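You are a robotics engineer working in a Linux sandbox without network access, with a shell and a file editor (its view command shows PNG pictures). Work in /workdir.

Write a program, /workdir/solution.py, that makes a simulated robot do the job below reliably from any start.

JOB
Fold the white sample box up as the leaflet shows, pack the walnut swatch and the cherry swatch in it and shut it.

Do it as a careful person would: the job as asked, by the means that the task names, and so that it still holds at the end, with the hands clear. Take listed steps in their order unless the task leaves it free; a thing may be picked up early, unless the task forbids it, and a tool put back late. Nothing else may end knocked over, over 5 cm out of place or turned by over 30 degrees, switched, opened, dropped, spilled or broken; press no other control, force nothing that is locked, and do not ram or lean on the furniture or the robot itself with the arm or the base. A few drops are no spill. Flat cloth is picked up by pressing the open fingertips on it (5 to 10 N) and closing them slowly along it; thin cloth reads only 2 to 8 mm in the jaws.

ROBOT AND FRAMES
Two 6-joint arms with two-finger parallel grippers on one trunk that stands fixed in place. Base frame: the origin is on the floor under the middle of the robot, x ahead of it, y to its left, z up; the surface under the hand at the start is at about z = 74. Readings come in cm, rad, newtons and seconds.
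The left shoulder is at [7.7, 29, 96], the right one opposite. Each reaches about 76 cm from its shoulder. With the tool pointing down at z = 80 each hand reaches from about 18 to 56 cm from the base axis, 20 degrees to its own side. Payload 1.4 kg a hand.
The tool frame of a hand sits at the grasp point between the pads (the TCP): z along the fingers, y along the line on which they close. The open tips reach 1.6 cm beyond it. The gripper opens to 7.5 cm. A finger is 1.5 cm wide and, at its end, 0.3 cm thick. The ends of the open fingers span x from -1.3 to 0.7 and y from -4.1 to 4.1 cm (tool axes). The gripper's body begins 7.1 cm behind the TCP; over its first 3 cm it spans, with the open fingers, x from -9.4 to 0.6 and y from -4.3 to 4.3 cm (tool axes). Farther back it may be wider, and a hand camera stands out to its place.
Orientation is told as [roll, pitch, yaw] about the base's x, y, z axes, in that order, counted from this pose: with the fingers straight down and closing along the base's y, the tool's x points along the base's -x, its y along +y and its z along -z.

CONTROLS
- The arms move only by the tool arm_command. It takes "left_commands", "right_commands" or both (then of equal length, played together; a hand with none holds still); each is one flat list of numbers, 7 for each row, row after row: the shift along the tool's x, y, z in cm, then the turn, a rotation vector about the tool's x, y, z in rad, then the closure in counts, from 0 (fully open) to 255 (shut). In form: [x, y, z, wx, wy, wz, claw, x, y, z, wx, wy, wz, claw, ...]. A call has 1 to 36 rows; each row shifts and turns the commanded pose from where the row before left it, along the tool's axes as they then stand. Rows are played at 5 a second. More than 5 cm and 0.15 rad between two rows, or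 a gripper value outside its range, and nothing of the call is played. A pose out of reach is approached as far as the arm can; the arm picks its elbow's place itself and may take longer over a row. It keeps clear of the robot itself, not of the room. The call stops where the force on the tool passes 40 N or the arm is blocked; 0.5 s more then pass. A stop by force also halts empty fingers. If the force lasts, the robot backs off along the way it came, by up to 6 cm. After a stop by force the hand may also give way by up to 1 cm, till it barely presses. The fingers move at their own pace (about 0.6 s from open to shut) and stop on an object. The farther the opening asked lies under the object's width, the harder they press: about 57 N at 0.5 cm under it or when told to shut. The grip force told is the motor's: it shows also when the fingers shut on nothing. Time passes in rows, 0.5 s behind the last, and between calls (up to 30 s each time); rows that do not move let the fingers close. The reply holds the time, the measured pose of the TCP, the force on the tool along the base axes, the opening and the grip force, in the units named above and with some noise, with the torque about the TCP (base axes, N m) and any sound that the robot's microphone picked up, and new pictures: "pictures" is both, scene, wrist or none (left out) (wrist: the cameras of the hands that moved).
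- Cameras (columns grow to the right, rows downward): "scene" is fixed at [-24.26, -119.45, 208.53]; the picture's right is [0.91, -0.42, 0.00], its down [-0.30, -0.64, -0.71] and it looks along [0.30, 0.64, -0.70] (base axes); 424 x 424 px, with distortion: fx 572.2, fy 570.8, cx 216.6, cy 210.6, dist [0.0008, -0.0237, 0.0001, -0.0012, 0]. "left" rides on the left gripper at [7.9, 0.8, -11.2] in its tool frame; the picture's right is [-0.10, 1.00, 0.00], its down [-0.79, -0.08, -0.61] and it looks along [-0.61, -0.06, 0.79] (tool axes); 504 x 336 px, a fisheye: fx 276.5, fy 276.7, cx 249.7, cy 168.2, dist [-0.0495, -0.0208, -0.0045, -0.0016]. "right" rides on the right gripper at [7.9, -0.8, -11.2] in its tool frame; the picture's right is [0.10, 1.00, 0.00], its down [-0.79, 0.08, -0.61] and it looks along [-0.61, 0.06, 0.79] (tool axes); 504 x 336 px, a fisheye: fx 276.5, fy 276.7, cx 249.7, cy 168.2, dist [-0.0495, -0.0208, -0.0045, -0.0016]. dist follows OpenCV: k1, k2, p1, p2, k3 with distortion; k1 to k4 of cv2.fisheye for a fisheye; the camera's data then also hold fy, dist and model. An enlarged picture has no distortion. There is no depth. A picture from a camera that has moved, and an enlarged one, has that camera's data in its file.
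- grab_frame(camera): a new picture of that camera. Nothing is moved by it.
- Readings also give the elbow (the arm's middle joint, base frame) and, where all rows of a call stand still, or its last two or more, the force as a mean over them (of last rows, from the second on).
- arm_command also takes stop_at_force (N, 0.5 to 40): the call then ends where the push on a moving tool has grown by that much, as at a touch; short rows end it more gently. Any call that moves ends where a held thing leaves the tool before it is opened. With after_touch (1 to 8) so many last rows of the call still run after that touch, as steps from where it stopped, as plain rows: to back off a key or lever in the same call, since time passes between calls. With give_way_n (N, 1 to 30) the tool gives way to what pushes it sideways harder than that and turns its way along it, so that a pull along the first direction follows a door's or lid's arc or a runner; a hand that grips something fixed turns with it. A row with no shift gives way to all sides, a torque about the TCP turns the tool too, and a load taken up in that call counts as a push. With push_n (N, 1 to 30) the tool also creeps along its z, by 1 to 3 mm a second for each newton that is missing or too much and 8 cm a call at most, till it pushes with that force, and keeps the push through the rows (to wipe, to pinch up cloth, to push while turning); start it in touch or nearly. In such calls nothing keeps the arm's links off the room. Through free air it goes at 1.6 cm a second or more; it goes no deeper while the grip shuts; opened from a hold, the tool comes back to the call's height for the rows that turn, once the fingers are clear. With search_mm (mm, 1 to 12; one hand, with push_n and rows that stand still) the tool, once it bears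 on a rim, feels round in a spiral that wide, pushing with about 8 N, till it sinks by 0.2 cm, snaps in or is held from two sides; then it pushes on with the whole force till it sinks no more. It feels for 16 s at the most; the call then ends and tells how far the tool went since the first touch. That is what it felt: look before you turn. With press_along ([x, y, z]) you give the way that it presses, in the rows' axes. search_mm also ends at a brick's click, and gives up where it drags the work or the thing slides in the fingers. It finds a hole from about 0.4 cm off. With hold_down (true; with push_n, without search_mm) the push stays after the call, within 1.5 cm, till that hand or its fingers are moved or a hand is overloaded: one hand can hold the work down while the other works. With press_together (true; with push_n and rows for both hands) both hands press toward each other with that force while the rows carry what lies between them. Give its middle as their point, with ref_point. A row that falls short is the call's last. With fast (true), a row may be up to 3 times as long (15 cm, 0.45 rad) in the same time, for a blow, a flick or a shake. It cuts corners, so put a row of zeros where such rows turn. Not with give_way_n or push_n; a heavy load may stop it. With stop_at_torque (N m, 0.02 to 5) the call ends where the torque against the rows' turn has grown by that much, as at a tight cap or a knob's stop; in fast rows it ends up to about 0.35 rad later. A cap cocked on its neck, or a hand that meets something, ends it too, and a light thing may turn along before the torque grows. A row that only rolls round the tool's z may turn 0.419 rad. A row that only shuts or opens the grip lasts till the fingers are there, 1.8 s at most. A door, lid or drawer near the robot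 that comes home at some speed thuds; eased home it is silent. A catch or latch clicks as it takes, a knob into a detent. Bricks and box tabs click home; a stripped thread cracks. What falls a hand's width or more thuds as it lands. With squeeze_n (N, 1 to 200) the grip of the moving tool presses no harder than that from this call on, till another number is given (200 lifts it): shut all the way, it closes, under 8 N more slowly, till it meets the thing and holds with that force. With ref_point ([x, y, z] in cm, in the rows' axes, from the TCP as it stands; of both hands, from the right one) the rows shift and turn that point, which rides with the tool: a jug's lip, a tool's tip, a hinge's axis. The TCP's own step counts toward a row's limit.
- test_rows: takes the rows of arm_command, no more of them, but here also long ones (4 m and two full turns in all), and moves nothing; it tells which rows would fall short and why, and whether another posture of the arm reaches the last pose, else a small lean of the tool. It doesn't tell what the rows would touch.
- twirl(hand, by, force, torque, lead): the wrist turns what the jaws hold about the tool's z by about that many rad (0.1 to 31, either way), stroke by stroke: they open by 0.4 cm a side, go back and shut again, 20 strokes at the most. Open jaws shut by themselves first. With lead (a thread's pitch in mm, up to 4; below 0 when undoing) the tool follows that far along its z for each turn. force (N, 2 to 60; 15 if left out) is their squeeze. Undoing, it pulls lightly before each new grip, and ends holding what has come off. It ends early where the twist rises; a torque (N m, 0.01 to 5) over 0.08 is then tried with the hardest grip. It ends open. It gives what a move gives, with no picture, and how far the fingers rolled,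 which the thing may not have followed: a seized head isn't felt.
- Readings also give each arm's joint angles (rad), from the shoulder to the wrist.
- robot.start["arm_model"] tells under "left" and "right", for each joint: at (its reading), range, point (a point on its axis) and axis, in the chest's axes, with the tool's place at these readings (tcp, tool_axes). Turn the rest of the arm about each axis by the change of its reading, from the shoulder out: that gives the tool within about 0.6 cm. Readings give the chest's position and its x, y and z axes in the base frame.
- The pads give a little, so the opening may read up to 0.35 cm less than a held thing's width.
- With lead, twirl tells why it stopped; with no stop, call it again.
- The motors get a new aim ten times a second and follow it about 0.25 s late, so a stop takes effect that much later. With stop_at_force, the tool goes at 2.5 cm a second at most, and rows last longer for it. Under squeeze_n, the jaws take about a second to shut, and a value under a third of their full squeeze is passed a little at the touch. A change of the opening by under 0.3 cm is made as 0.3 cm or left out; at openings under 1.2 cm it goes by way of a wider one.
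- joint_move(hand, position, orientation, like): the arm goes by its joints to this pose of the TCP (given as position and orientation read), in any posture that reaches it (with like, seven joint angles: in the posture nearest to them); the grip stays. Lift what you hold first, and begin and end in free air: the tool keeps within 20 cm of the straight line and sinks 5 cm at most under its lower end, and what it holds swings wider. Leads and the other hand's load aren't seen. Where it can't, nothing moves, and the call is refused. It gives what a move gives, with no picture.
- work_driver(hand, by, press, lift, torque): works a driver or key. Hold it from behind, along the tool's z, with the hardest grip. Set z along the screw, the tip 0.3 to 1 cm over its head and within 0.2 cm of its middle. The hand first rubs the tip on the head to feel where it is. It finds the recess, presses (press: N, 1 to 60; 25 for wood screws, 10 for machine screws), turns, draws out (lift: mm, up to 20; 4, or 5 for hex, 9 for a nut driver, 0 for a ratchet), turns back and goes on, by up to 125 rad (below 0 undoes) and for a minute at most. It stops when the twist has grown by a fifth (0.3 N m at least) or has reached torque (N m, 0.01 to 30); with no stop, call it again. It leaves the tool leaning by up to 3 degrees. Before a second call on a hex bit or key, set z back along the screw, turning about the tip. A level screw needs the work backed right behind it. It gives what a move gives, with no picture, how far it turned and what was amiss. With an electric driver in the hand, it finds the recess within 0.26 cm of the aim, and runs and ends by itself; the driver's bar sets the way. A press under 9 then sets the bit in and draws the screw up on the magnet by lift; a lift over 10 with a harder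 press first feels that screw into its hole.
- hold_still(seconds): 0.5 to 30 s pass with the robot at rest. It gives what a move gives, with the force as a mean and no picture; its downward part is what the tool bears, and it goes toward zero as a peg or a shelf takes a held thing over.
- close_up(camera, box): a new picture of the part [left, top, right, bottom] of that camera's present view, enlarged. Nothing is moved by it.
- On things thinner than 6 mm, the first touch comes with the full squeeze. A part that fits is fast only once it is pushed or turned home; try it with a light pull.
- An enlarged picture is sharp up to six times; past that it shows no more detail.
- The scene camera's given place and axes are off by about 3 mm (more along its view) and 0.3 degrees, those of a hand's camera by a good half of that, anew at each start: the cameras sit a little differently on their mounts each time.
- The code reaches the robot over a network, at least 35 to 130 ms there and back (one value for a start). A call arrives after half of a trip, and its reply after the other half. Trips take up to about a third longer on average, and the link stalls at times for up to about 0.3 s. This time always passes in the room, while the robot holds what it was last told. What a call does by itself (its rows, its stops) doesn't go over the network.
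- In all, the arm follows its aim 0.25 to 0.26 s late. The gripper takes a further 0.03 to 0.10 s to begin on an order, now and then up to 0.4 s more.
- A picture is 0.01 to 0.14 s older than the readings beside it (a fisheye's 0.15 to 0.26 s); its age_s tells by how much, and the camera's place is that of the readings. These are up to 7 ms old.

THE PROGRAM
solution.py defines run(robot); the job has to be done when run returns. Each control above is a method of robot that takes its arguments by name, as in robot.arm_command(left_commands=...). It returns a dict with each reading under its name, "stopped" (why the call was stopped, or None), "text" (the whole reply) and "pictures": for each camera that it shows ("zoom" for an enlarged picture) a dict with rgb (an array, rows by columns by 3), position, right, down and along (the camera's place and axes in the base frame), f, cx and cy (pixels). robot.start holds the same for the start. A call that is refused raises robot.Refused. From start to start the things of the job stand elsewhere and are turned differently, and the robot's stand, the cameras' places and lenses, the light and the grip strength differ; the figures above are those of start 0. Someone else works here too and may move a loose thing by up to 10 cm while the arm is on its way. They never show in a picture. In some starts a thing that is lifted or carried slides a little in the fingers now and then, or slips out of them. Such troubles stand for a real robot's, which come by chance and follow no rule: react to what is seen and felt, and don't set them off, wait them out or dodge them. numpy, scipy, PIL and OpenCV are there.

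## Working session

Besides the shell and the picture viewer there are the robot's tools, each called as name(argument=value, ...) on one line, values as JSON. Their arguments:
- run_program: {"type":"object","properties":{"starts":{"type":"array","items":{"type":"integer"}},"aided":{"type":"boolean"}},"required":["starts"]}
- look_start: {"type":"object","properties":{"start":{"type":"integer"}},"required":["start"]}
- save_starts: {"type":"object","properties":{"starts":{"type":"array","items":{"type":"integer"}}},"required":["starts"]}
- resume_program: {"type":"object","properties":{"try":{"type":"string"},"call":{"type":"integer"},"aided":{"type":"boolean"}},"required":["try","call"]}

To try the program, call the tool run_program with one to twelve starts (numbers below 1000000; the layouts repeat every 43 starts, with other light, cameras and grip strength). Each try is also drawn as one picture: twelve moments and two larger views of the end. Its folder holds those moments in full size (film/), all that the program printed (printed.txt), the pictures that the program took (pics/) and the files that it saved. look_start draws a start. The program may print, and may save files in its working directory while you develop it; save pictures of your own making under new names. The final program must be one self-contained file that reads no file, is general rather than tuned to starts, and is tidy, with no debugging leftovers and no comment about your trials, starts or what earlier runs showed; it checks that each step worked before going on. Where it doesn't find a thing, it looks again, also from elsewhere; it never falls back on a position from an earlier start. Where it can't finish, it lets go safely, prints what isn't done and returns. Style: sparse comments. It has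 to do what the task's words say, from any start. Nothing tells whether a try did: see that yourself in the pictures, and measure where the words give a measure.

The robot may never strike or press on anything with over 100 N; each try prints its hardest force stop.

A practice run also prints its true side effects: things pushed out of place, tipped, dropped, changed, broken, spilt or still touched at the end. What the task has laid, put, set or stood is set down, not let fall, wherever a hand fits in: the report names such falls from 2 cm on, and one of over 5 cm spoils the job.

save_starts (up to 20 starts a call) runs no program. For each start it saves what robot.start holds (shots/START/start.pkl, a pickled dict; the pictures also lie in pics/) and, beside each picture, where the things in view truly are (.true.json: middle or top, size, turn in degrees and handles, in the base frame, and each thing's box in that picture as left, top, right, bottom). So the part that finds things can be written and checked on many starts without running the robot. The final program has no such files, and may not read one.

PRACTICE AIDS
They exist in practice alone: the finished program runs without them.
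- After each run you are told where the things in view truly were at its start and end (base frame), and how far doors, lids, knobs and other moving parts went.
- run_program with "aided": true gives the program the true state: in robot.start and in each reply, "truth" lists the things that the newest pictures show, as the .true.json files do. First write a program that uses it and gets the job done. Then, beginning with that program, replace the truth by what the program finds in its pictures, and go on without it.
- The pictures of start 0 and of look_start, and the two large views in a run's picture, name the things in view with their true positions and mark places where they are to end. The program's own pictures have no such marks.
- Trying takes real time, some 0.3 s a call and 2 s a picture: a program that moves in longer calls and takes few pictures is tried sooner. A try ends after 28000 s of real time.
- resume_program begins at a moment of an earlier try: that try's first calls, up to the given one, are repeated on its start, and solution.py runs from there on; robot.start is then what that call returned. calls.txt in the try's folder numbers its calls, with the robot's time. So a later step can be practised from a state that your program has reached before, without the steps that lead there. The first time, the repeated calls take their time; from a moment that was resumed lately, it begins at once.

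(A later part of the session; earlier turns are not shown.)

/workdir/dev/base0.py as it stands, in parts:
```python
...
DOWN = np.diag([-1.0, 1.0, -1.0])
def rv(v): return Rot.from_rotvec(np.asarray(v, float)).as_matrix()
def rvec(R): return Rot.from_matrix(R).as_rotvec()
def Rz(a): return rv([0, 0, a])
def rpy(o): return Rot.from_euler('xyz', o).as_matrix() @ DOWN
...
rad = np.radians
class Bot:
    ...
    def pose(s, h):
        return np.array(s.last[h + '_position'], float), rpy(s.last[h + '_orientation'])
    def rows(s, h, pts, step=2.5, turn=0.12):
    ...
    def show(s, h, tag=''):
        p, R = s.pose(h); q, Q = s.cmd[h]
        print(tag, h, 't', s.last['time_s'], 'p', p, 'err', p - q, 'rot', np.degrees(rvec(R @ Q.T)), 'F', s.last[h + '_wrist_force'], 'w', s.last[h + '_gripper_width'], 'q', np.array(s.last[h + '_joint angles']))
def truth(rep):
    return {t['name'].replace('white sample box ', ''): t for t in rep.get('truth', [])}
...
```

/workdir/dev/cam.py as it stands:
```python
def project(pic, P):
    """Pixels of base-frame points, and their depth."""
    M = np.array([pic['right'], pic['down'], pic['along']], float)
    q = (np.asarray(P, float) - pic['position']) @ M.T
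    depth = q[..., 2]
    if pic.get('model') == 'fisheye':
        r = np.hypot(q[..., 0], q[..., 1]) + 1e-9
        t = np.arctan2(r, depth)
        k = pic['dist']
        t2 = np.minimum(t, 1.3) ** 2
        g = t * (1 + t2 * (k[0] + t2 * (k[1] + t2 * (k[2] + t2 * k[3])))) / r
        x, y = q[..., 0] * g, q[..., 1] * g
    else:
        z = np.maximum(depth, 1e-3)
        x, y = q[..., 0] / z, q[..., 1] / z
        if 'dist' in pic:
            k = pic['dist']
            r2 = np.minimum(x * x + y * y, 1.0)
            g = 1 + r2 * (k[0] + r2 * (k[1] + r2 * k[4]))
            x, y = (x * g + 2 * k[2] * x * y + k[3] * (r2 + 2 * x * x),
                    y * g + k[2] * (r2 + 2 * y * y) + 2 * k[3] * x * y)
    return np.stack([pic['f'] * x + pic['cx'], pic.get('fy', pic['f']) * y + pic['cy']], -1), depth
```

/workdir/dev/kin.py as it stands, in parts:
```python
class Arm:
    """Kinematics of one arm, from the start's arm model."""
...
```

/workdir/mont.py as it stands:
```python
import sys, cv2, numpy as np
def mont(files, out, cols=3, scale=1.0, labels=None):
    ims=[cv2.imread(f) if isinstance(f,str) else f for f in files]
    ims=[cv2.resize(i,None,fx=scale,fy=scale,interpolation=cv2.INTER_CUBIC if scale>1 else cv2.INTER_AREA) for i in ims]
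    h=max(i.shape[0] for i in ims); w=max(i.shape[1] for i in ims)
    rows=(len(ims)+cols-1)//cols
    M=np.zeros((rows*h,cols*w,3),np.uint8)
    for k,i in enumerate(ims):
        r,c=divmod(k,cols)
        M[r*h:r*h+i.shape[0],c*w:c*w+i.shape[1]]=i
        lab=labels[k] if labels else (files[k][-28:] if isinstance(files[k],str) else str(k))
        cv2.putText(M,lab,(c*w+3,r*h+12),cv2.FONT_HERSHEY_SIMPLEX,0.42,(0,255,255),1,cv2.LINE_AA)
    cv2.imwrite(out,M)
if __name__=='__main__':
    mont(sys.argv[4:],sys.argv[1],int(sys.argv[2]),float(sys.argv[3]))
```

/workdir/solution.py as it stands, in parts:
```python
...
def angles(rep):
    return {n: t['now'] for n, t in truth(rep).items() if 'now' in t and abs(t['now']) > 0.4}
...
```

View /workdir/view/a.png

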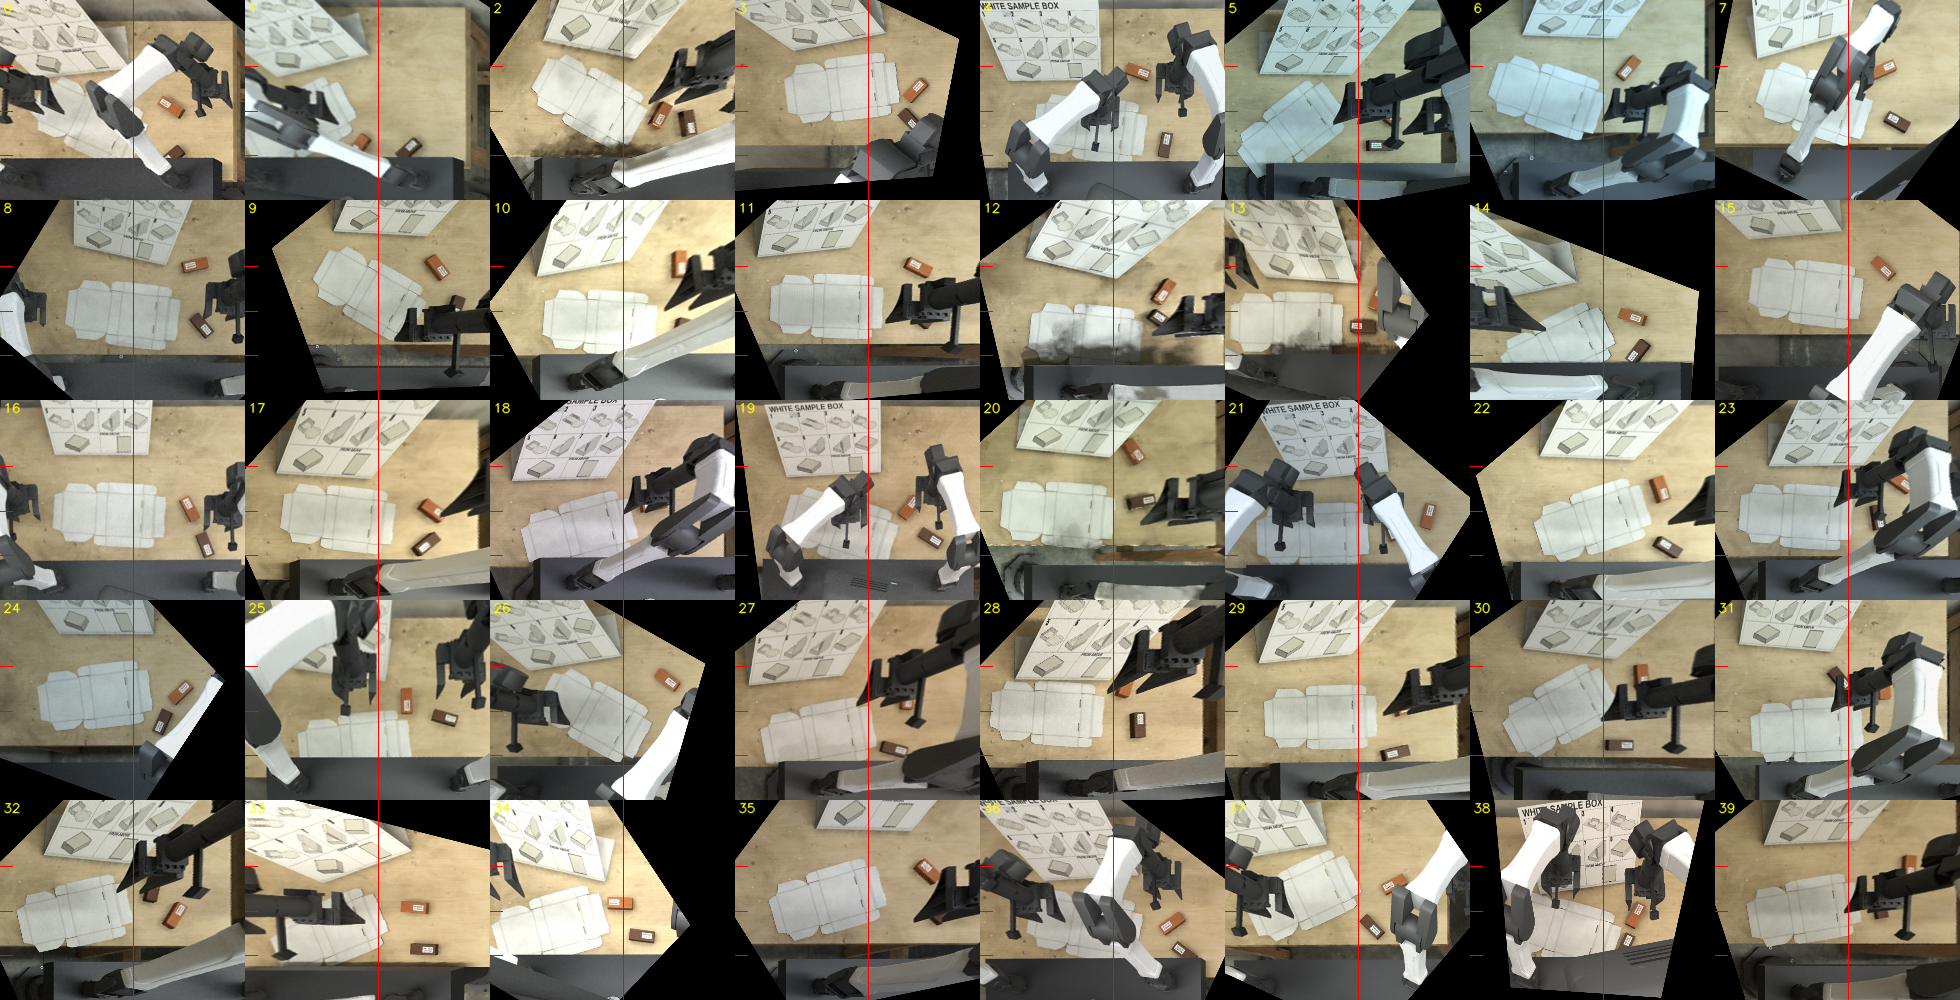

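```bash
cd /workdir; cat > dev/bot.py <<'E'
TIP = np.array([0.3, 0, 1.6])
def ori(yaw=0, pitch=0, roll=0):
    """yaw about z; then pitch about own y (neg: fingers away from camera side), roll about own x."""
    return Rz(rad(yaw)) @ rv([0, rad(pitch), 0]) @ rv([rad(roll), 0, 0]) @ DOWN
def lean(az, t):
    """Rotation that leans the fingers toward azimuth az by t."""
    a = rad(az); return rv(rad(t) * np.array([np.sin(a), -np.cos(a), 0]))
class Bot2(Bot):
    def __init__(s, robot):
        Bot.__init__(s, robot)
        s.arm = {h: Arm(robot.start, h) for h in ('left', 'right')} if 'arm_model' in robot.start else None
        s.log = []
    def q(s, h): return np.array(s.last[h + '_joint angles'])[[0, 1, 3, 4, 5, 6]]
    def send(s, rows, **kw):
        n = max(len(r) for r in rows.values())
        for h in rows: rows[h] = rows[h] + [[0] * 6 + [s.claw[h]]] * (n - len(rows[h]))
        pics = kw.pop('pictures', None)
        for i in range(0, n, 36):
            k = dict(kw)
            if pics and i + 36 >= n: k['pictures'] = pics
            s.last = s.r.arm_command(**{h + '_commands': [float(x) for r in rows[h][i:i + 36] for x in r] for h in rows}, **k)
            odd = [l for l in s.last['text'].split('\n') if not l.startswith(('time_s', 'left_', 'right_', 'chest', 'left joints', 'right joints'))]
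            if odd: print('   !!', ' | '.join(odd)[:400])
            if s.last['stopped'] or 'out of reach' in s.last['text']:
                for h in rows: s.cmd[h] = s.pose(h)
                break
        return s.last
    def go(s, h, pts, step=2.5, turn=0.12, wait=0, **kw):
        return s.send({h: s.rows(h, pts, step, turn) + [[0] * 6 + [s.claw[h]]] * wait}, **kw)
    def tip(s, h, pts, R=None, off=TIP, **kw):
        out = []
        for p in pts:
            if isinstance(p, tuple): p, Q = p
            else: Q = s.cmd[h][1] if R is None else R
            out.append((np.asarray(p) - Q @ off, Q))
        return s.go(h, out, **kw)
    def tippos(s, h, off=TIP):
        p, R = s.pose(h); return p + R @ off
    def grip(s, h, c, **kw):
        s.claw[h] = c; return s.go(h, [s.cmd[h]], wait=2, **kw)
    def zoom(s, cam, P, r):
        pic = s.r.start['pictures']['scene'] if cam == 'scene' else s.cam(cam)
        uv, d = project(pic, P); w = r * pic['f'] / d
        H, W = pic['rgb'].shape[:2]
        bx = [max(0, uv[0] - w), max(0, uv[1] - w), min(W, uv[0] + w), min(H, uv[1] + w)]
        rep = s.r.close_up(camera=cam, box=[int(x) for x in bx]); s.log.append(rep); return rep
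    def cam(s, h):
        st = s.r.start; pic = dict(st['pictures'][h])
        p0, R0 = np.array(st[h + '_position']), rpy(st[h + '_orientation']); p, R = s.pose(h); D = R @ R0.T
        pic['position'] = p + D @ (pic['position'] - p0)
        for k in ('right', 'down', 'along'): pic[k] = D @ pic[k]
        return pic
E
cat > dev/e2.py <<'E'
def run(robot):
    b = Bot2(robot); T = truth(robot.start); box = T['white sample box']
    c = np.array([*box['centre'][:2], 74.0]); B = Rz(rad(box['yaw']))
    def at(u, v, z): return c + B @ [u, v, z]
    b.go('right', [(at(0, -14, 17), B @ ori(0))], wait=2); b.show('right')
    for u in (-8, 7):
        for v in (-15, -4): b.zoom('right', at(u, v, 0), 9)
    b.go('right', [(at(0, -35, 17), B @ ori(0))])
    b.go('left', [(at(0, 20, 17), B @ ori(0))], wait=2); b.show('left')
    for u in (-8, 7):
        for v in (13, 25): b.zoom('left', at(u, v, 0), 9)
    b.go('left', [([36, 14, 92], ori(0))], wait=2); b.show('left')
    b.go('right', [([36, -12, 98], lean(90, 40) @ ori(90))], wait=2); b.show('right')
    b.zoom('right', np.array([38, 14, 96.]), 8)
    b.zoom('right', np.array([38, 14, 100.]), 20)
    b.grip('left', 255)
    b.zoom('right', np.array([38, 14, 94.]), 5)
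    b.go('left', [([36, 14, 92], ori(-90))], wait=2); b.show('left')
    b.zoom('right', np.array([36, 14, 96.]), 8)
    b.zoom('scene', np.array([36, 0, 96.]), 30)
    pickle.dump(b.log, open('log.pkl', 'wb'))
E
cat > mk.sh <<'E'
cat dev/base0.py dev/kin.py dev/cam.py dev/bot.py "$@" > solution.py
E
sh mk.sh dev/e2.py
```

```text
(no output)
```

run_program(starts=[8], aided=true)

```text
start 8: the program ran to its end; ended at 20 s after 20 calls; force stops 0; side effects: none; picture: runs/005_start8/film.png
truly, at the start (base frame, cm): white sample box middle [37.5, -1.7, 74.1], turned -7.0 degrees; walnut swatch middle [33.0, -30.0, 74.8], turned -140.0 degrees; white sample box inside top [37.5, -1.5, 74.3], turned -7.0 degrees; cherry swatch middle [59.9, -26.9, 74.8], turned 103.0 degrees; white sample box lid flap middle [40.9, 28.2, 74.1], turned to 0.0 degrees (shut 90.0, open 0.0); white sample box inner wall middle [35.6, -17.4, 74.1], turned to 0.0 degrees (shut 90.0, open 0.0); white sample box wall top middle [35.9, -14.8, 74.1], turned to -0.0 degrees (shut 90.0, open 0.0); white sample box front wall middle [36.3, -12.1, 74.1], turned to -0.0 degrees (shut 90.0, open 0.0); white sample box left lid wing middle [28.9, 20.3, 74.1], turned to 0.0 degrees (shut 90.0, open 0.0); white sample box left front ear middle [24.3, -11.0, 74.1], turned to -0.0 degrees (shut 90.0, open 0.0); white sample box lid middle [39.8, 18.7, 74.1], turned to 0.0 degrees (shut 90.0, open 0.0); white sample box right front ear middle [48.2, -13.7, 74.1], turned to -0.0 degrees (shut 90.0, open 0.0); white sample box left side middle [25.5, -0.3, 74.1], turned to 0.0 degrees (shut 90.0, open 0.0); white sample box left back ear middle [26.8, 10.1, 74.1], turned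 to 0.0 degrees (shut 90.0, open 0.0); white sample box right lid wing middle [50.8, 17.7, 74.1], turned to 0.0 degrees (shut 90.0, open 0.0); white sample box right side middle [49.4, -3.1, 74.1], turned to 0.0 degrees (shut 90.0, open 0.0)
truly, at the end (base frame, cm): white sample box middle [37.5, -1.7, 74.1], turned -7.0 degrees; walnut swatch middle [33.0, -30.0, 74.8], turned -140.0 degrees; white sample box inside top [37.5, -1.5, 74.3], turned -7.0 degrees; cherry swatch middle [59.9, -26.9, 74.8], turned 103.0 degrees; white sample box back wall middle [38.7, 8.8, 74.1], turned to -0.0 degrees (shut 90.0, open 0.0); white sample box lid middle [39.8, 18.7, 74.1], turned to 0.0 degrees (shut 90.0, open 0.0); white sample box left lid wing middle [28.9, 20.3, 74.1], turned to 0.0 degrees (shut 90.0, open 0.0); white sample box left back ear middle [26.8, 10.1, 74.1], turned to 0.0 degrees (shut 90.0, open 0.0); white sample box right lid wing middle [50.8, 17.7, 74.1], turned to 0.0 degrees (shut 90.0, open 0.0); white sample box lid flap middle [40.9, 28.2, 74.1], turned to 0.0 degrees (shut 90.0, open 0.0); white sample box front wall middle [36.3, -12.1, 74.1], turned to -0.0 degrees (shut 90.0, open 0.0); white sample box wall top middle [35.9, -14.8, 74.1], turned to -0.0 degrees (shut 90.0, open 0.0); white sample box right back ear middle [50.6, 7.3, 74.1], turned to 0.0 degrees (shut 90.0, open 0.0); white sample box inner wall middle [35.6, -17.4, 74.1], turned to 0.0 degrees (shut 90.0, open 0.0); white sample box left side middle [25.5, -0.3, 74.1], turned to 0.0 degrees (shut 90.0, open 0.0); white sample box left front ear middle [24.3, -11.0, 74.1], turned to -0.0 degrees (shut 90.0, open 0.0)
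truly, parts that move: white sample box lid flap turns from 90 (shut) to 0 (open) degrees: 0 at the start, 0 to 0 on the way, 0 at the end; white sample box inner wall turns from 90 (shut) to 0 (open) degrees: 0 at the start, 0 to 0 on the way, 0 at the end; white sample box wall top turns from 90 (shut) to 0 (open) degrees: -0 at the start, -0 to -0 on the way, -0 at the end; white sample box front wall turns from 90 (shut) to 0 (open) degrees: -0 at the start, -0 to -0 on the way, -0 at the end; white sample box left lid wing turns from 90 (shut) to 0 (open) degrees: 0 at the start, 0 to 0 on the way, 0 at the end; white sample box left front ear turns from 90 (shut) to 0 (open) degrees: -0 at the start, -0 to -0 on the way, -0 at the end; white sample box lid turns from 90 (shut) to 0 (open) degrees: 0 at the start, 0 to 0 on the way, 0 at the end; white sample box right front ear turns from 90 (shut) to 0 (open) degrees: -0 at the start, -0 to -0 on the way, -0 at the end
 right t 2.2 p [ 35.69 -15.62  91.18] err [-0.1  -0.02  0.18] rot [0.13 0.1  0.3 ] F [-1.5, -1.4, 0.0] w 7.51 q [0.39 0.39 0.   1.62 1.13 1.57 0.5 ]
 left t 8.1 p [39.64 18.35 91.14] err [-0.3   0.2   0.14] rot [-0.28 -0.37  0.12] F [-0.6, 1.3, -0.4] w 7.51 q [0.31 0.51 0.   1.46 1.17 1.57 0.19]
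 left t 10.2 p [36.22 14.09 91.81] err [ 0.22  0.09 -0.19] rot [ 0.    0.17 -0.17] F [1.8, -0.1, -0.3] w 7.51 q [0.43 0.44 0.   1.53 1.18 1.57 0.43]
 right t 14.2 p [ 36.06 -12.25  97.98] err [ 0.06 -0.25 -0.02] rot [-0.07 -0.31 -0.48] F [-1.0, 0.6, -0.8] w 7.51 q [ 0.34  0.09  0.    1.78  0.99  0.92 -1.13]
 left t 20.0 p [36.16 13.97 91.73] err [ 0.16 -0.03 -0.27] rot [0.28 0.8  0.68] F [1.4, -0.8, 0.4] w 0.0 q [ 0.59  0.39  0.    1.61  1.16  1.57 -0.96]
```

```bash
cd /workdir; ls runs/005_start8/pics/*zoom.png; python3 mont.py view/a.png 3 1.2 $(ls runs/005_start8/pics/*zoom.png | tail -5) runs/005_start8/film/11*
```

```text
runs/005_start8/pics/002_zoom.png
runs/005_start8/pics/003_zoom.png
runs/005_start8/pics/004_zoom.png
runs/005_start8/pics/005_zoom.png
runs/005_start8/pics/009_zoom.png
runs/005_start8/pics/010_zoom.png
runs/005_start8/pics/011_zoom.png
runs/005_start8/pics/012_zoom.png
runs/005_start8/pics/016_zoom.png
runs/005_start8/pics/017_zoom.png
runs/005_start8/pics/020_zoom.png
runs/005_start8/pics/022_zoom.png
runs/005_start8/pics/023_zoom.png
```

View /workdir/view/a.png

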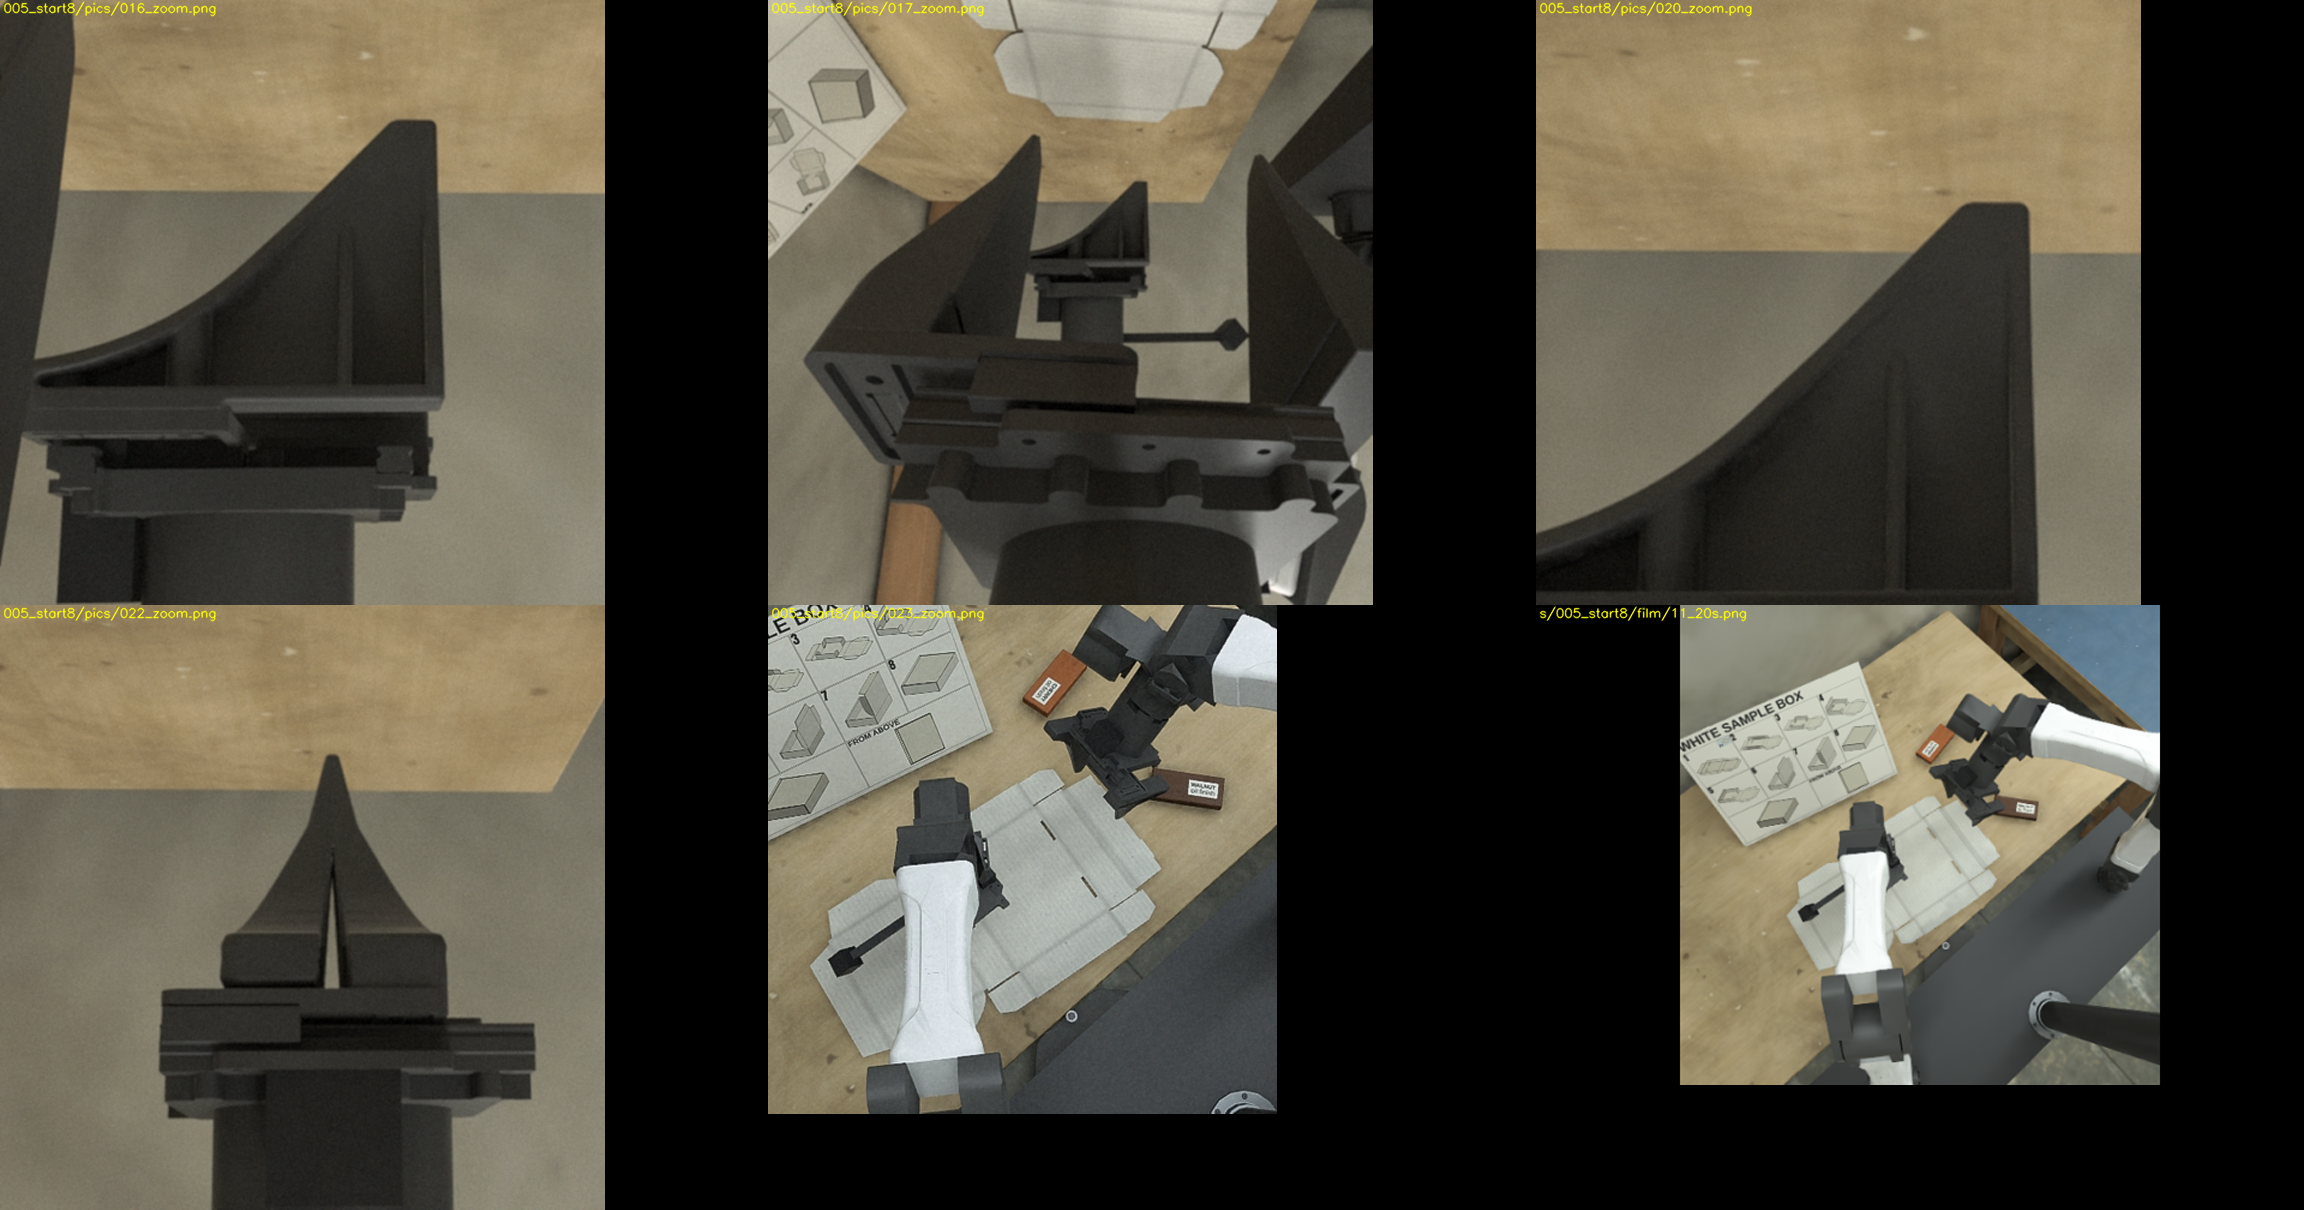

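```bash
cd /workdir; cat > dev/env.py <<'E'
for f in ('base0','kin','cam','bot'): exec(open(f'/workdir/dev/{f}.py').read())
from mont import mont
import json,glob
def rectify(pic,c,B,u0,u1,v0,v1,res,z=74.3):
    U,V=np.meshgrid(np.arange(u1,u0,-res),np.arange(v1,v0,-res),indexing='ij')
    P=np.stack([U,V,U*0],-1)@B.T+[c[0],c[1],z]
    uv,_=project(pic,P)
    return cv2.remap(pic['rgb'][...,::-1].copy(),uv[...,0].astype('f'),uv[...,1].astype('f'),cv2.INTER_CUBIC)
def loadpic(png):
    d=json.load(open(png[:-4]+'.json')); d={k:(np.array(v) if isinstance(v,list) else v) for k,v in d.items()}
    d['rgb']=cv2.imread(png)[...,::-1].copy(); return d
E
python3 - <<'E'
exec(open('dev/env.py').read())
L=pickle.load(open('runs/005_start8/log.pkl','rb'))
c=[37.5,-1.7];B=Rz(rad(-6.6))
ims=[rectify(r['pictures']['zoom'],c,B,-17,17,-22,35,0.1) for r in L[:8]+L[-1:]]
for im in ims:
    for u in (-14.37,-9.65,9.65,14.37): cv2.line(im,(0,int((17-u)*10)),(570,int((17-u)*10)),(0,0,255))
    for v in (-18.18,-8.16,8.17,12.87,28.13,32): cv2.line(im,(int((35-v)*10),0),(int((35-v)*10),340),(0,0,255))
mont(ims,'view/a.png',3,1)
E
```

```text
(no output)
```

View /workdir/view/a.png

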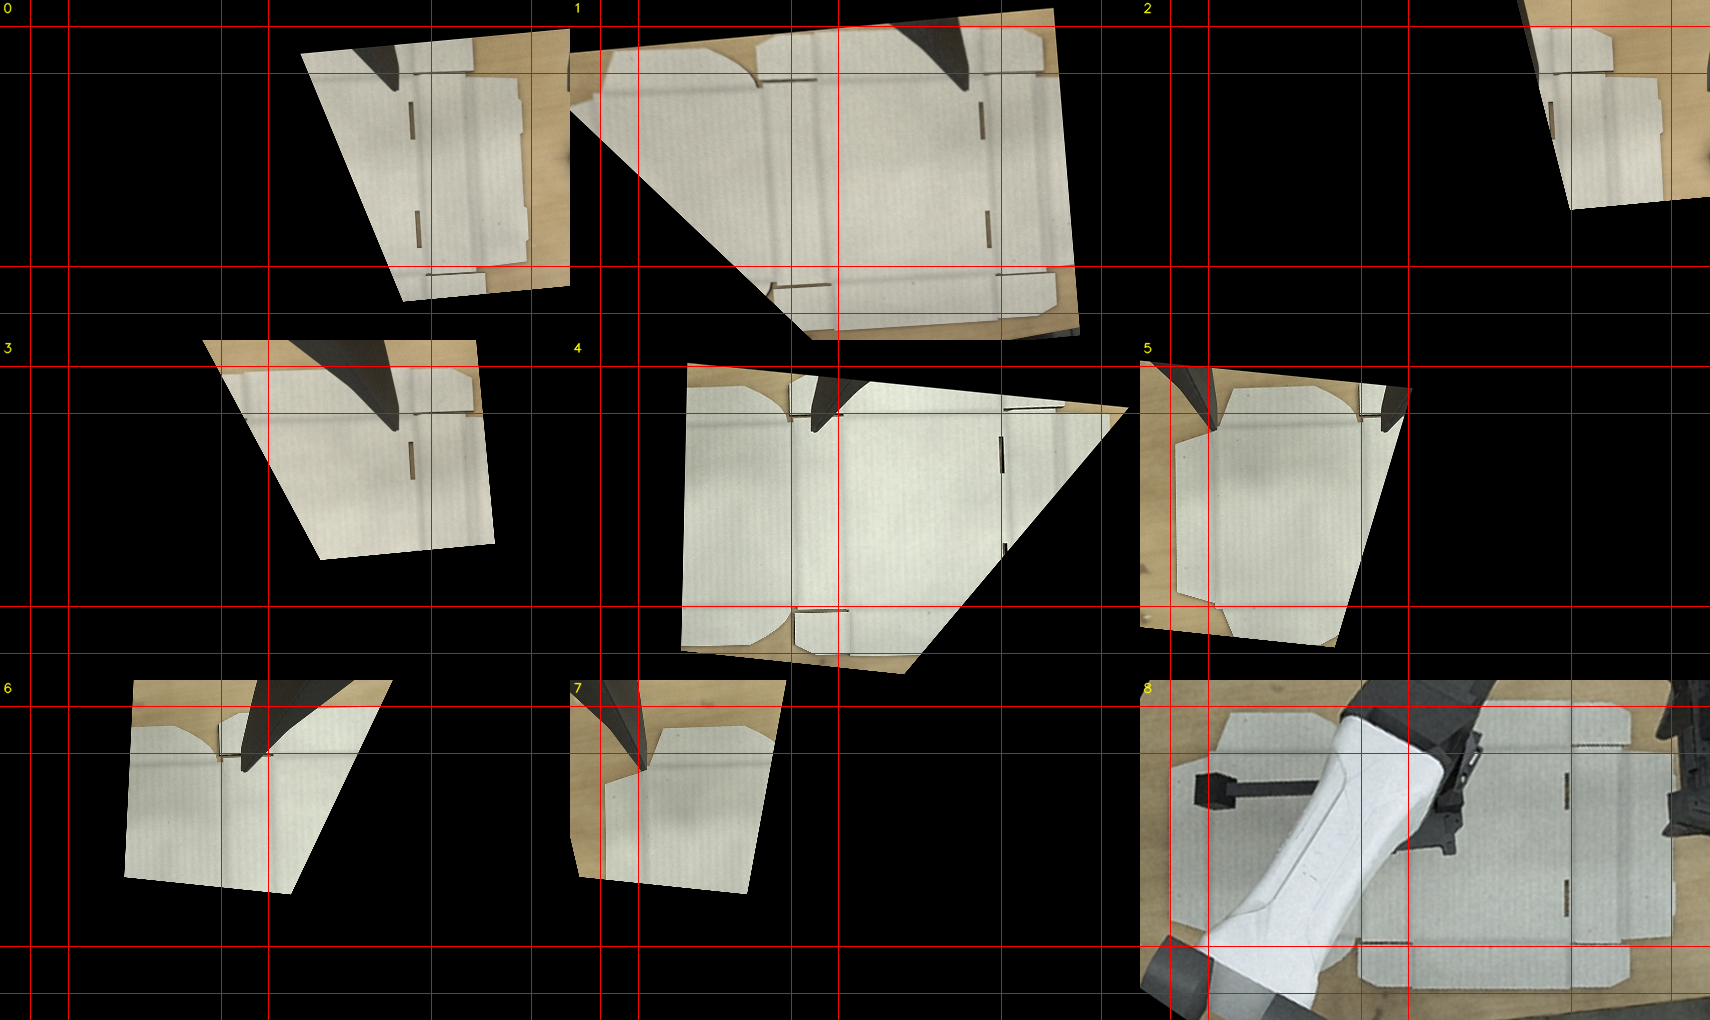

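```bash
cd /workdir
cat > dev/e3.py <<'E'
def run(robot):
    b = Bot2(robot); T = truth(robot.start); box = T['white sample box']
    c = np.array([*box['centre'][:2], 74.0]); B = Rz(rad(-6.6))
    def at(u, v, z): return c + B @ [u, v, z]
    def st(h, tag=''):
        t = truth(b.last).get('white sample box')
        print(tag, h, 'tip', B.T @ (b.tippos(h) - c), 'F', b.last[h + '_wrist_force'], angles(b.last), t and (t['centre'], t['yaw'], t['tilt']))
    RL = B @ lean(-80, 25) @ ori(0)
    b.claw = {'left': 255, 'right': 255}
    b.tip('left', [at(2, 5, 10), at(2, 5, 1)], RL); st('left')
    b.tip('left', [at(2, 5, -1.7)], RL, step=0.6); st('left')
    RR = B @ lean(0, 15) @ lean(90, 15) @ ori(90)
    b.tip('right', [at(-16, -14, 10), at(-16, -5, 1.5)], RR, pictures='both'); st('right')
    b.tip('right', [at(-16, -5, -0.8)], step=0.5); st('right')
    z0 = b.tippos('right')[2] - 74
    b.tip('right', [at(-16, -5, z0 - 0.2)]); st('right')
    for u in (-15, -14.5, -14, -13.5):
        b.tip('right', [at(u, -5, z0 - 0.2)], step=0.3); st('right', u)
    b.zoom('right', at(-14, -5, 0), 5)
    for a in (5, 10, 15, 20, 30, 45, 60, 75, 90):
        b.tip('right', [at(-9.65 - 3.8 * np.cos(rad(a)), -5, z0 + 3.8 * np.sin(rad(a)))], step=0.4); st('right', a)
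        if a in (20, 60): b.zoom('right', at(-12, -5, 1), 6)
    b.tip('right', [at(-16, -5, 3.8)], pictures='both'); st('right', 'back')
    for u in (-8.5, -7.5, -6.5):
        b.tip('right', [at(u, -5, 3)], step=1); st('right', u)
        b.tip('right', [at(-15, -5, 3)], step=1); st('right', 'back')
E
sh mk.sh dev/e3.py
```

```text
(no output)
```

run_program(starts=[8], aided=true)

```text
start 8: the program ran to its end; ended at 46 s after 28 calls; force stops 0; side effects: sample box is still touched; picture: runs/006_start8/film.png
truly, at the start (base frame, cm): white sample box middle [37.5, -1.7, 74.1], turned -7.0 degrees; walnut swatch middle [33.0, -30.0, 74.8], turned -140.0 degrees; white sample box inside top [37.5, -1.5, 74.3], turned -7.0 degrees; cherry swatch middle [59.9, -26.9, 74.8], turned 103.0 degrees; white sample box lid flap middle [40.9, 28.2, 74.1], turned to 0.0 degrees (shut 90.0, open 0.0); white sample box inner wall middle [35.6, -17.4, 74.1], turned to 0.0 degrees (shut 90.0, open 0.0); white sample box wall top middle [35.9, -14.8, 74.1], turned to -0.0 degrees (shut 90.0, open 0.0); white sample box front wall middle [36.3, -12.1, 74.1], turned to -0.0 degrees (shut 90.0, open 0.0); white sample box left lid wing middle [28.9, 20.3, 74.1], turned to 0.0 degrees (shut 90.0, open 0.0); white sample box left front ear middle [24.3, -11.0, 74.1], turned to -0.0 degrees (shut 90.0, open 0.0); white sample box lid middle [39.8, 18.7, 74.1], turned to 0.0 degrees (shut 90.0, open 0.0); white sample box right front ear middle [48.2, -13.7, 74.1], turned to -0.0 degrees (shut 90.0, open 0.0); white sample box left side middle [25.5, -0.3, 74.1], turned to 0.0 degrees (shut 90.0, open 0.0); white sample box left back ear middle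 [26.8, 10.1, 74.1], turned to 0.0 degrees (shut 90.0, open 0.0); white sample box right lid wing middle [50.8, 17.7, 74.1], turned to 0.0 degrees (shut 90.0, open 0.0); white sample box right side middle [49.4, -3.1, 74.1], turned to 0.0 degrees (shut 90.0, open 0.0)
truly, at the end (base frame, cm): white sample box middle [37.5, -2.0, 74.1], turned -7.0 degrees; walnut swatch middle [33.0, -30.0, 74.8], turned -140.0 degrees; white sample box inside top [37.6, -1.8, 74.3], turned -7.0 degrees; cherry swatch middle [59.9, -26.9, 74.8], turned 103.0 degrees; white sample box back wall middle [38.7, 8.5, 74.1], turned to 0.0 degrees (shut 90.0, open 0.0); white sample box left front ear middle [24.4, -11.2, 74.2], turned to -0.0 degrees (shut 90.0, open 0.0); white sample box left side middle [25.6, -0.6, 74.2], turned to 0.0 degrees (shut 90.0, open 0.0); white sample box right back ear middle [50.7, 7.1, 74.2], turned to 0.1 degrees (shut 90.0, open 0.0); white sample box right side middle [49.5, -3.3, 74.2], turned to 0.0 degrees (shut 90.0, open 0.0); white sample box lid middle [39.9, 18.4, 74.2], turned to -0.0 degrees (shut 90.0, open 0.0); white sample box left back ear middle [26.8, 9.8, 74.2], turned to 0.0 degrees (shut 90.0, open 0.0); white sample box front wall middle [36.3, -12.4, 74.2], turned to -0.0 degrees (shut 90.0, open 0.0); white sample box wall top middle [36.0, -15.1, 74.2], turned to -0.0 degrees (shut 90.0, open 0.0); white sample box right lid wing middle [50.9, 17.5, 74.2], turned to 0.0 degrees (shut 90.0, open 0.0); white sample box inner wall middle [35.7, -17.7, 74.2], turned to -0.0 degrees (shut 90.0, open 0.0); white sample box right front ear middle [48.2, -14.0, 74.2], turned to -0.0 degrees (shut 90.0, open 0.0)
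truly, parts that move: white sample box lid flap turns from 90 (shut) to 0 (open) degrees: 0 at the start, 0 to 0 on the way, 0 at the end; white sample box inner wall turns from 90 (shut) to 0 (open) degrees: 0 at the start, 0 to 0 on the way, -0 at the end; white sample box wall top turns from 90 (shut) to 0 (open) degrees: -0 at the start, -0 to -0 on the way, -0 at the end; white sample box front wall turns from 90 (shut) to 0 (open) degrees: -0 at the start, -0 to -0 on the way, -0 at the end; white sample box left lid wing turns from 90 (shut) to 0 (open) degrees: 0 at the start, 0 to 0 on the way, 0 at the end; white sample box left front ear turns from 90 (shut) to 0 (open) degrees: -0 at the start, -0 to -0 on the way, -0 at the end; white sample box lid turns from 90 (shut) to 0 (open) degrees: 0 at the start, -0.1 to 0 on the way, -0 at the end; white sample box right front ear turns from 90 (shut) to 0 (open) degrees: -0 at the start, -0 to -0 on the way, -0 at the end
he robot's body; short by 1.3 cm and 0.0 rad)
 right tip [-15.88  -9.81   5.22] F [-0.5, -1.4, 0.3] {} ([37.5, -1.8, 74.1], -7.0, 0)
   !! right hand out of reach, approached as far as the arm can: row 6 (row 6: the arm would meet the robot's body; short by 0.3 cm and 0.0 rad)
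-15 right tip [-15.79  -9.11   5.24] F [-0.3, -0.9, -0.7] {} ([37.5, -1.8, 74.1], -7.0, 0)
-14.5 right tip [-14.2   -4.92   5.27] F [-0.5, -1.4, 0.6] {} ([37.5, -1.9, 74.1], -7.0, 0)
-14 right tip [-13.78  -4.87   5.3 ] F [-1.2, -0.2, -0.4] {} ([37.5, -1.9, 74.1], -7.0, 0)
-13.5 right tip [-13.43  -4.96   5.35] F [-0.6, 0.2, -0.4] {} ([37.5, -1.9, 74.1], -7.0, 0)
5 right tip [-13.49  -5.19   5.56] F [-0.5, 0.0, -1.3] {} ([37.5, -1.9, 74.1], -7.0, 0)
10 right tip [-13.39  -5.12   5.74] F [-0.2, 0.0, -1.1] {} ([37.5, -1.9, 74.1], -7.0, 0)
15 right tip [-13.27  -5.12   6.03] F [-0.2, -0.4, -0.2] {} ([37.5, -1.9, 74.1], -7.0, 0)
20 right tip [-13.24  -5.26   6.33] F [0.0, -0.5, -0.8] {} ([37.5, -1.9, 74.1], -7.0, 0)
30 right tip [-12.82  -5.13   6.92] F [-0.8, 1.5, -0.8] {} ([37.5, -1.9, 74.1], -7.0, 0)
45 right tip [-12.35  -5.08   7.77] F [-0.5, 0.3, -1.2] {} ([37.5, -1.9, 74.1], -7.0, 0)
60 right tip [-11.58  -5.17   8.28] F [-0.2, 0.1, -1.4] {} ([37.5, -1.9, 74.1], -7.0, 0)
75 right tip [-10.56  -4.96   8.96] F [-0.7, -1.0, -0.4] {} ([37.5, -1.9, 74.1], -7.0, 0)
90 right tip [-9.6  -4.84  9.4 ] F [-0.9, -1.3, 0.2] {} ([37.5, -1.9, 74.1], -7.0, 0)
   !! right hand out of reach, approached as far as the arm can: row 4 (row 4: the arm would meet the robot's body; short by 1.2 cm and 0.0 rad)
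back right tip [-14.83  -4.6    5.07] F [0.4, -0.4, 0.7] {} ([37.5, -1.9, 74.1], -7.0, 0)
-8.5 right tip [-8.72 -5.58  2.71] F [0.6, -0.7, 0.2] {} ([37.5, -1.9, 74.1], -7.0, 0)
   !! right hand out of reach, approached as far as the arm can: row 7 (row 7: the arm would meet the robot's body; short by 0.5 cm and 0.0 rad)
back right tip [-14.43  -5.39   2.44] F [1.3, 0.7, -1.0] {} ([37.5, -1.9, 74.1], -7.0, 0)
-7.5 right tip [-7.42 -5.05  3.32] F [-1.0, 0.0, 0.9] {} ([37.5, -1.9, 74.1], -7.0, 0)
   !! right hand out of reach, approached as far as the arm can: row 8 (row 8: the arm would meet the robot's body; short by 0.6 cm and 0.0 rad)
back right tip [-14.57  -5.15   2.99] F [1.0, 0.5, -1.2] {} ([37.5, -1.9, 74.1], -7.0, 0)
-6.5 right tip [-6.4  -4.67  3.63] F [-2.2, -1.1, 0.4] {} ([37.5, -1.9, 74.1], -7.0, 0)
back right tip [-14.6   -4.8    3.04] F [0.0, 1.6, -1.5] {} ([37.5, -2.0, 74.1], -7.0, 0)
```

```bash
cd /workdir; cat > dev/e4.py <<'E'
def run(robot):
    b = Bot2(robot)
    b.go('left', [([30, 50, 96], ori(0))])
    b.claw['right']=255
    out=[]
    for name,R in [('y0',ori(0)),('y0p-25',ori(0,-25)),('y45',ori(45)),('y90',ori(90)),('y90l15',lean(0,15)@ori(90)),('y90l30',lean(0,30)@ori(90)),('y90l50',lean(0,50)@ori(90)),('y135',ori(135)),('y-45',ori(-45))]:
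      for y,z in [(-5,76),(-5,82),(-20,76)]:
        b.cmd['right']=b.cmd['right']
        keep=b.cmd['right']
        p,Q=keep
        rows=[[*(Q.T@(np.array([40,y,z])-p)),*rvec(Q.T@R),255]]+[[*(R.T@[-1,0,0]),0,0,0,255]]*32
        r=robot.test_rows(right_commands=[float(x) for r in rows for x in r])
        out.append(r)
        print(name,y,z,r['text'][:150].replace('\n',' | '))
    print(out[0])
E
sh mk.sh dev/e4.py
```

```text
(no output)
```

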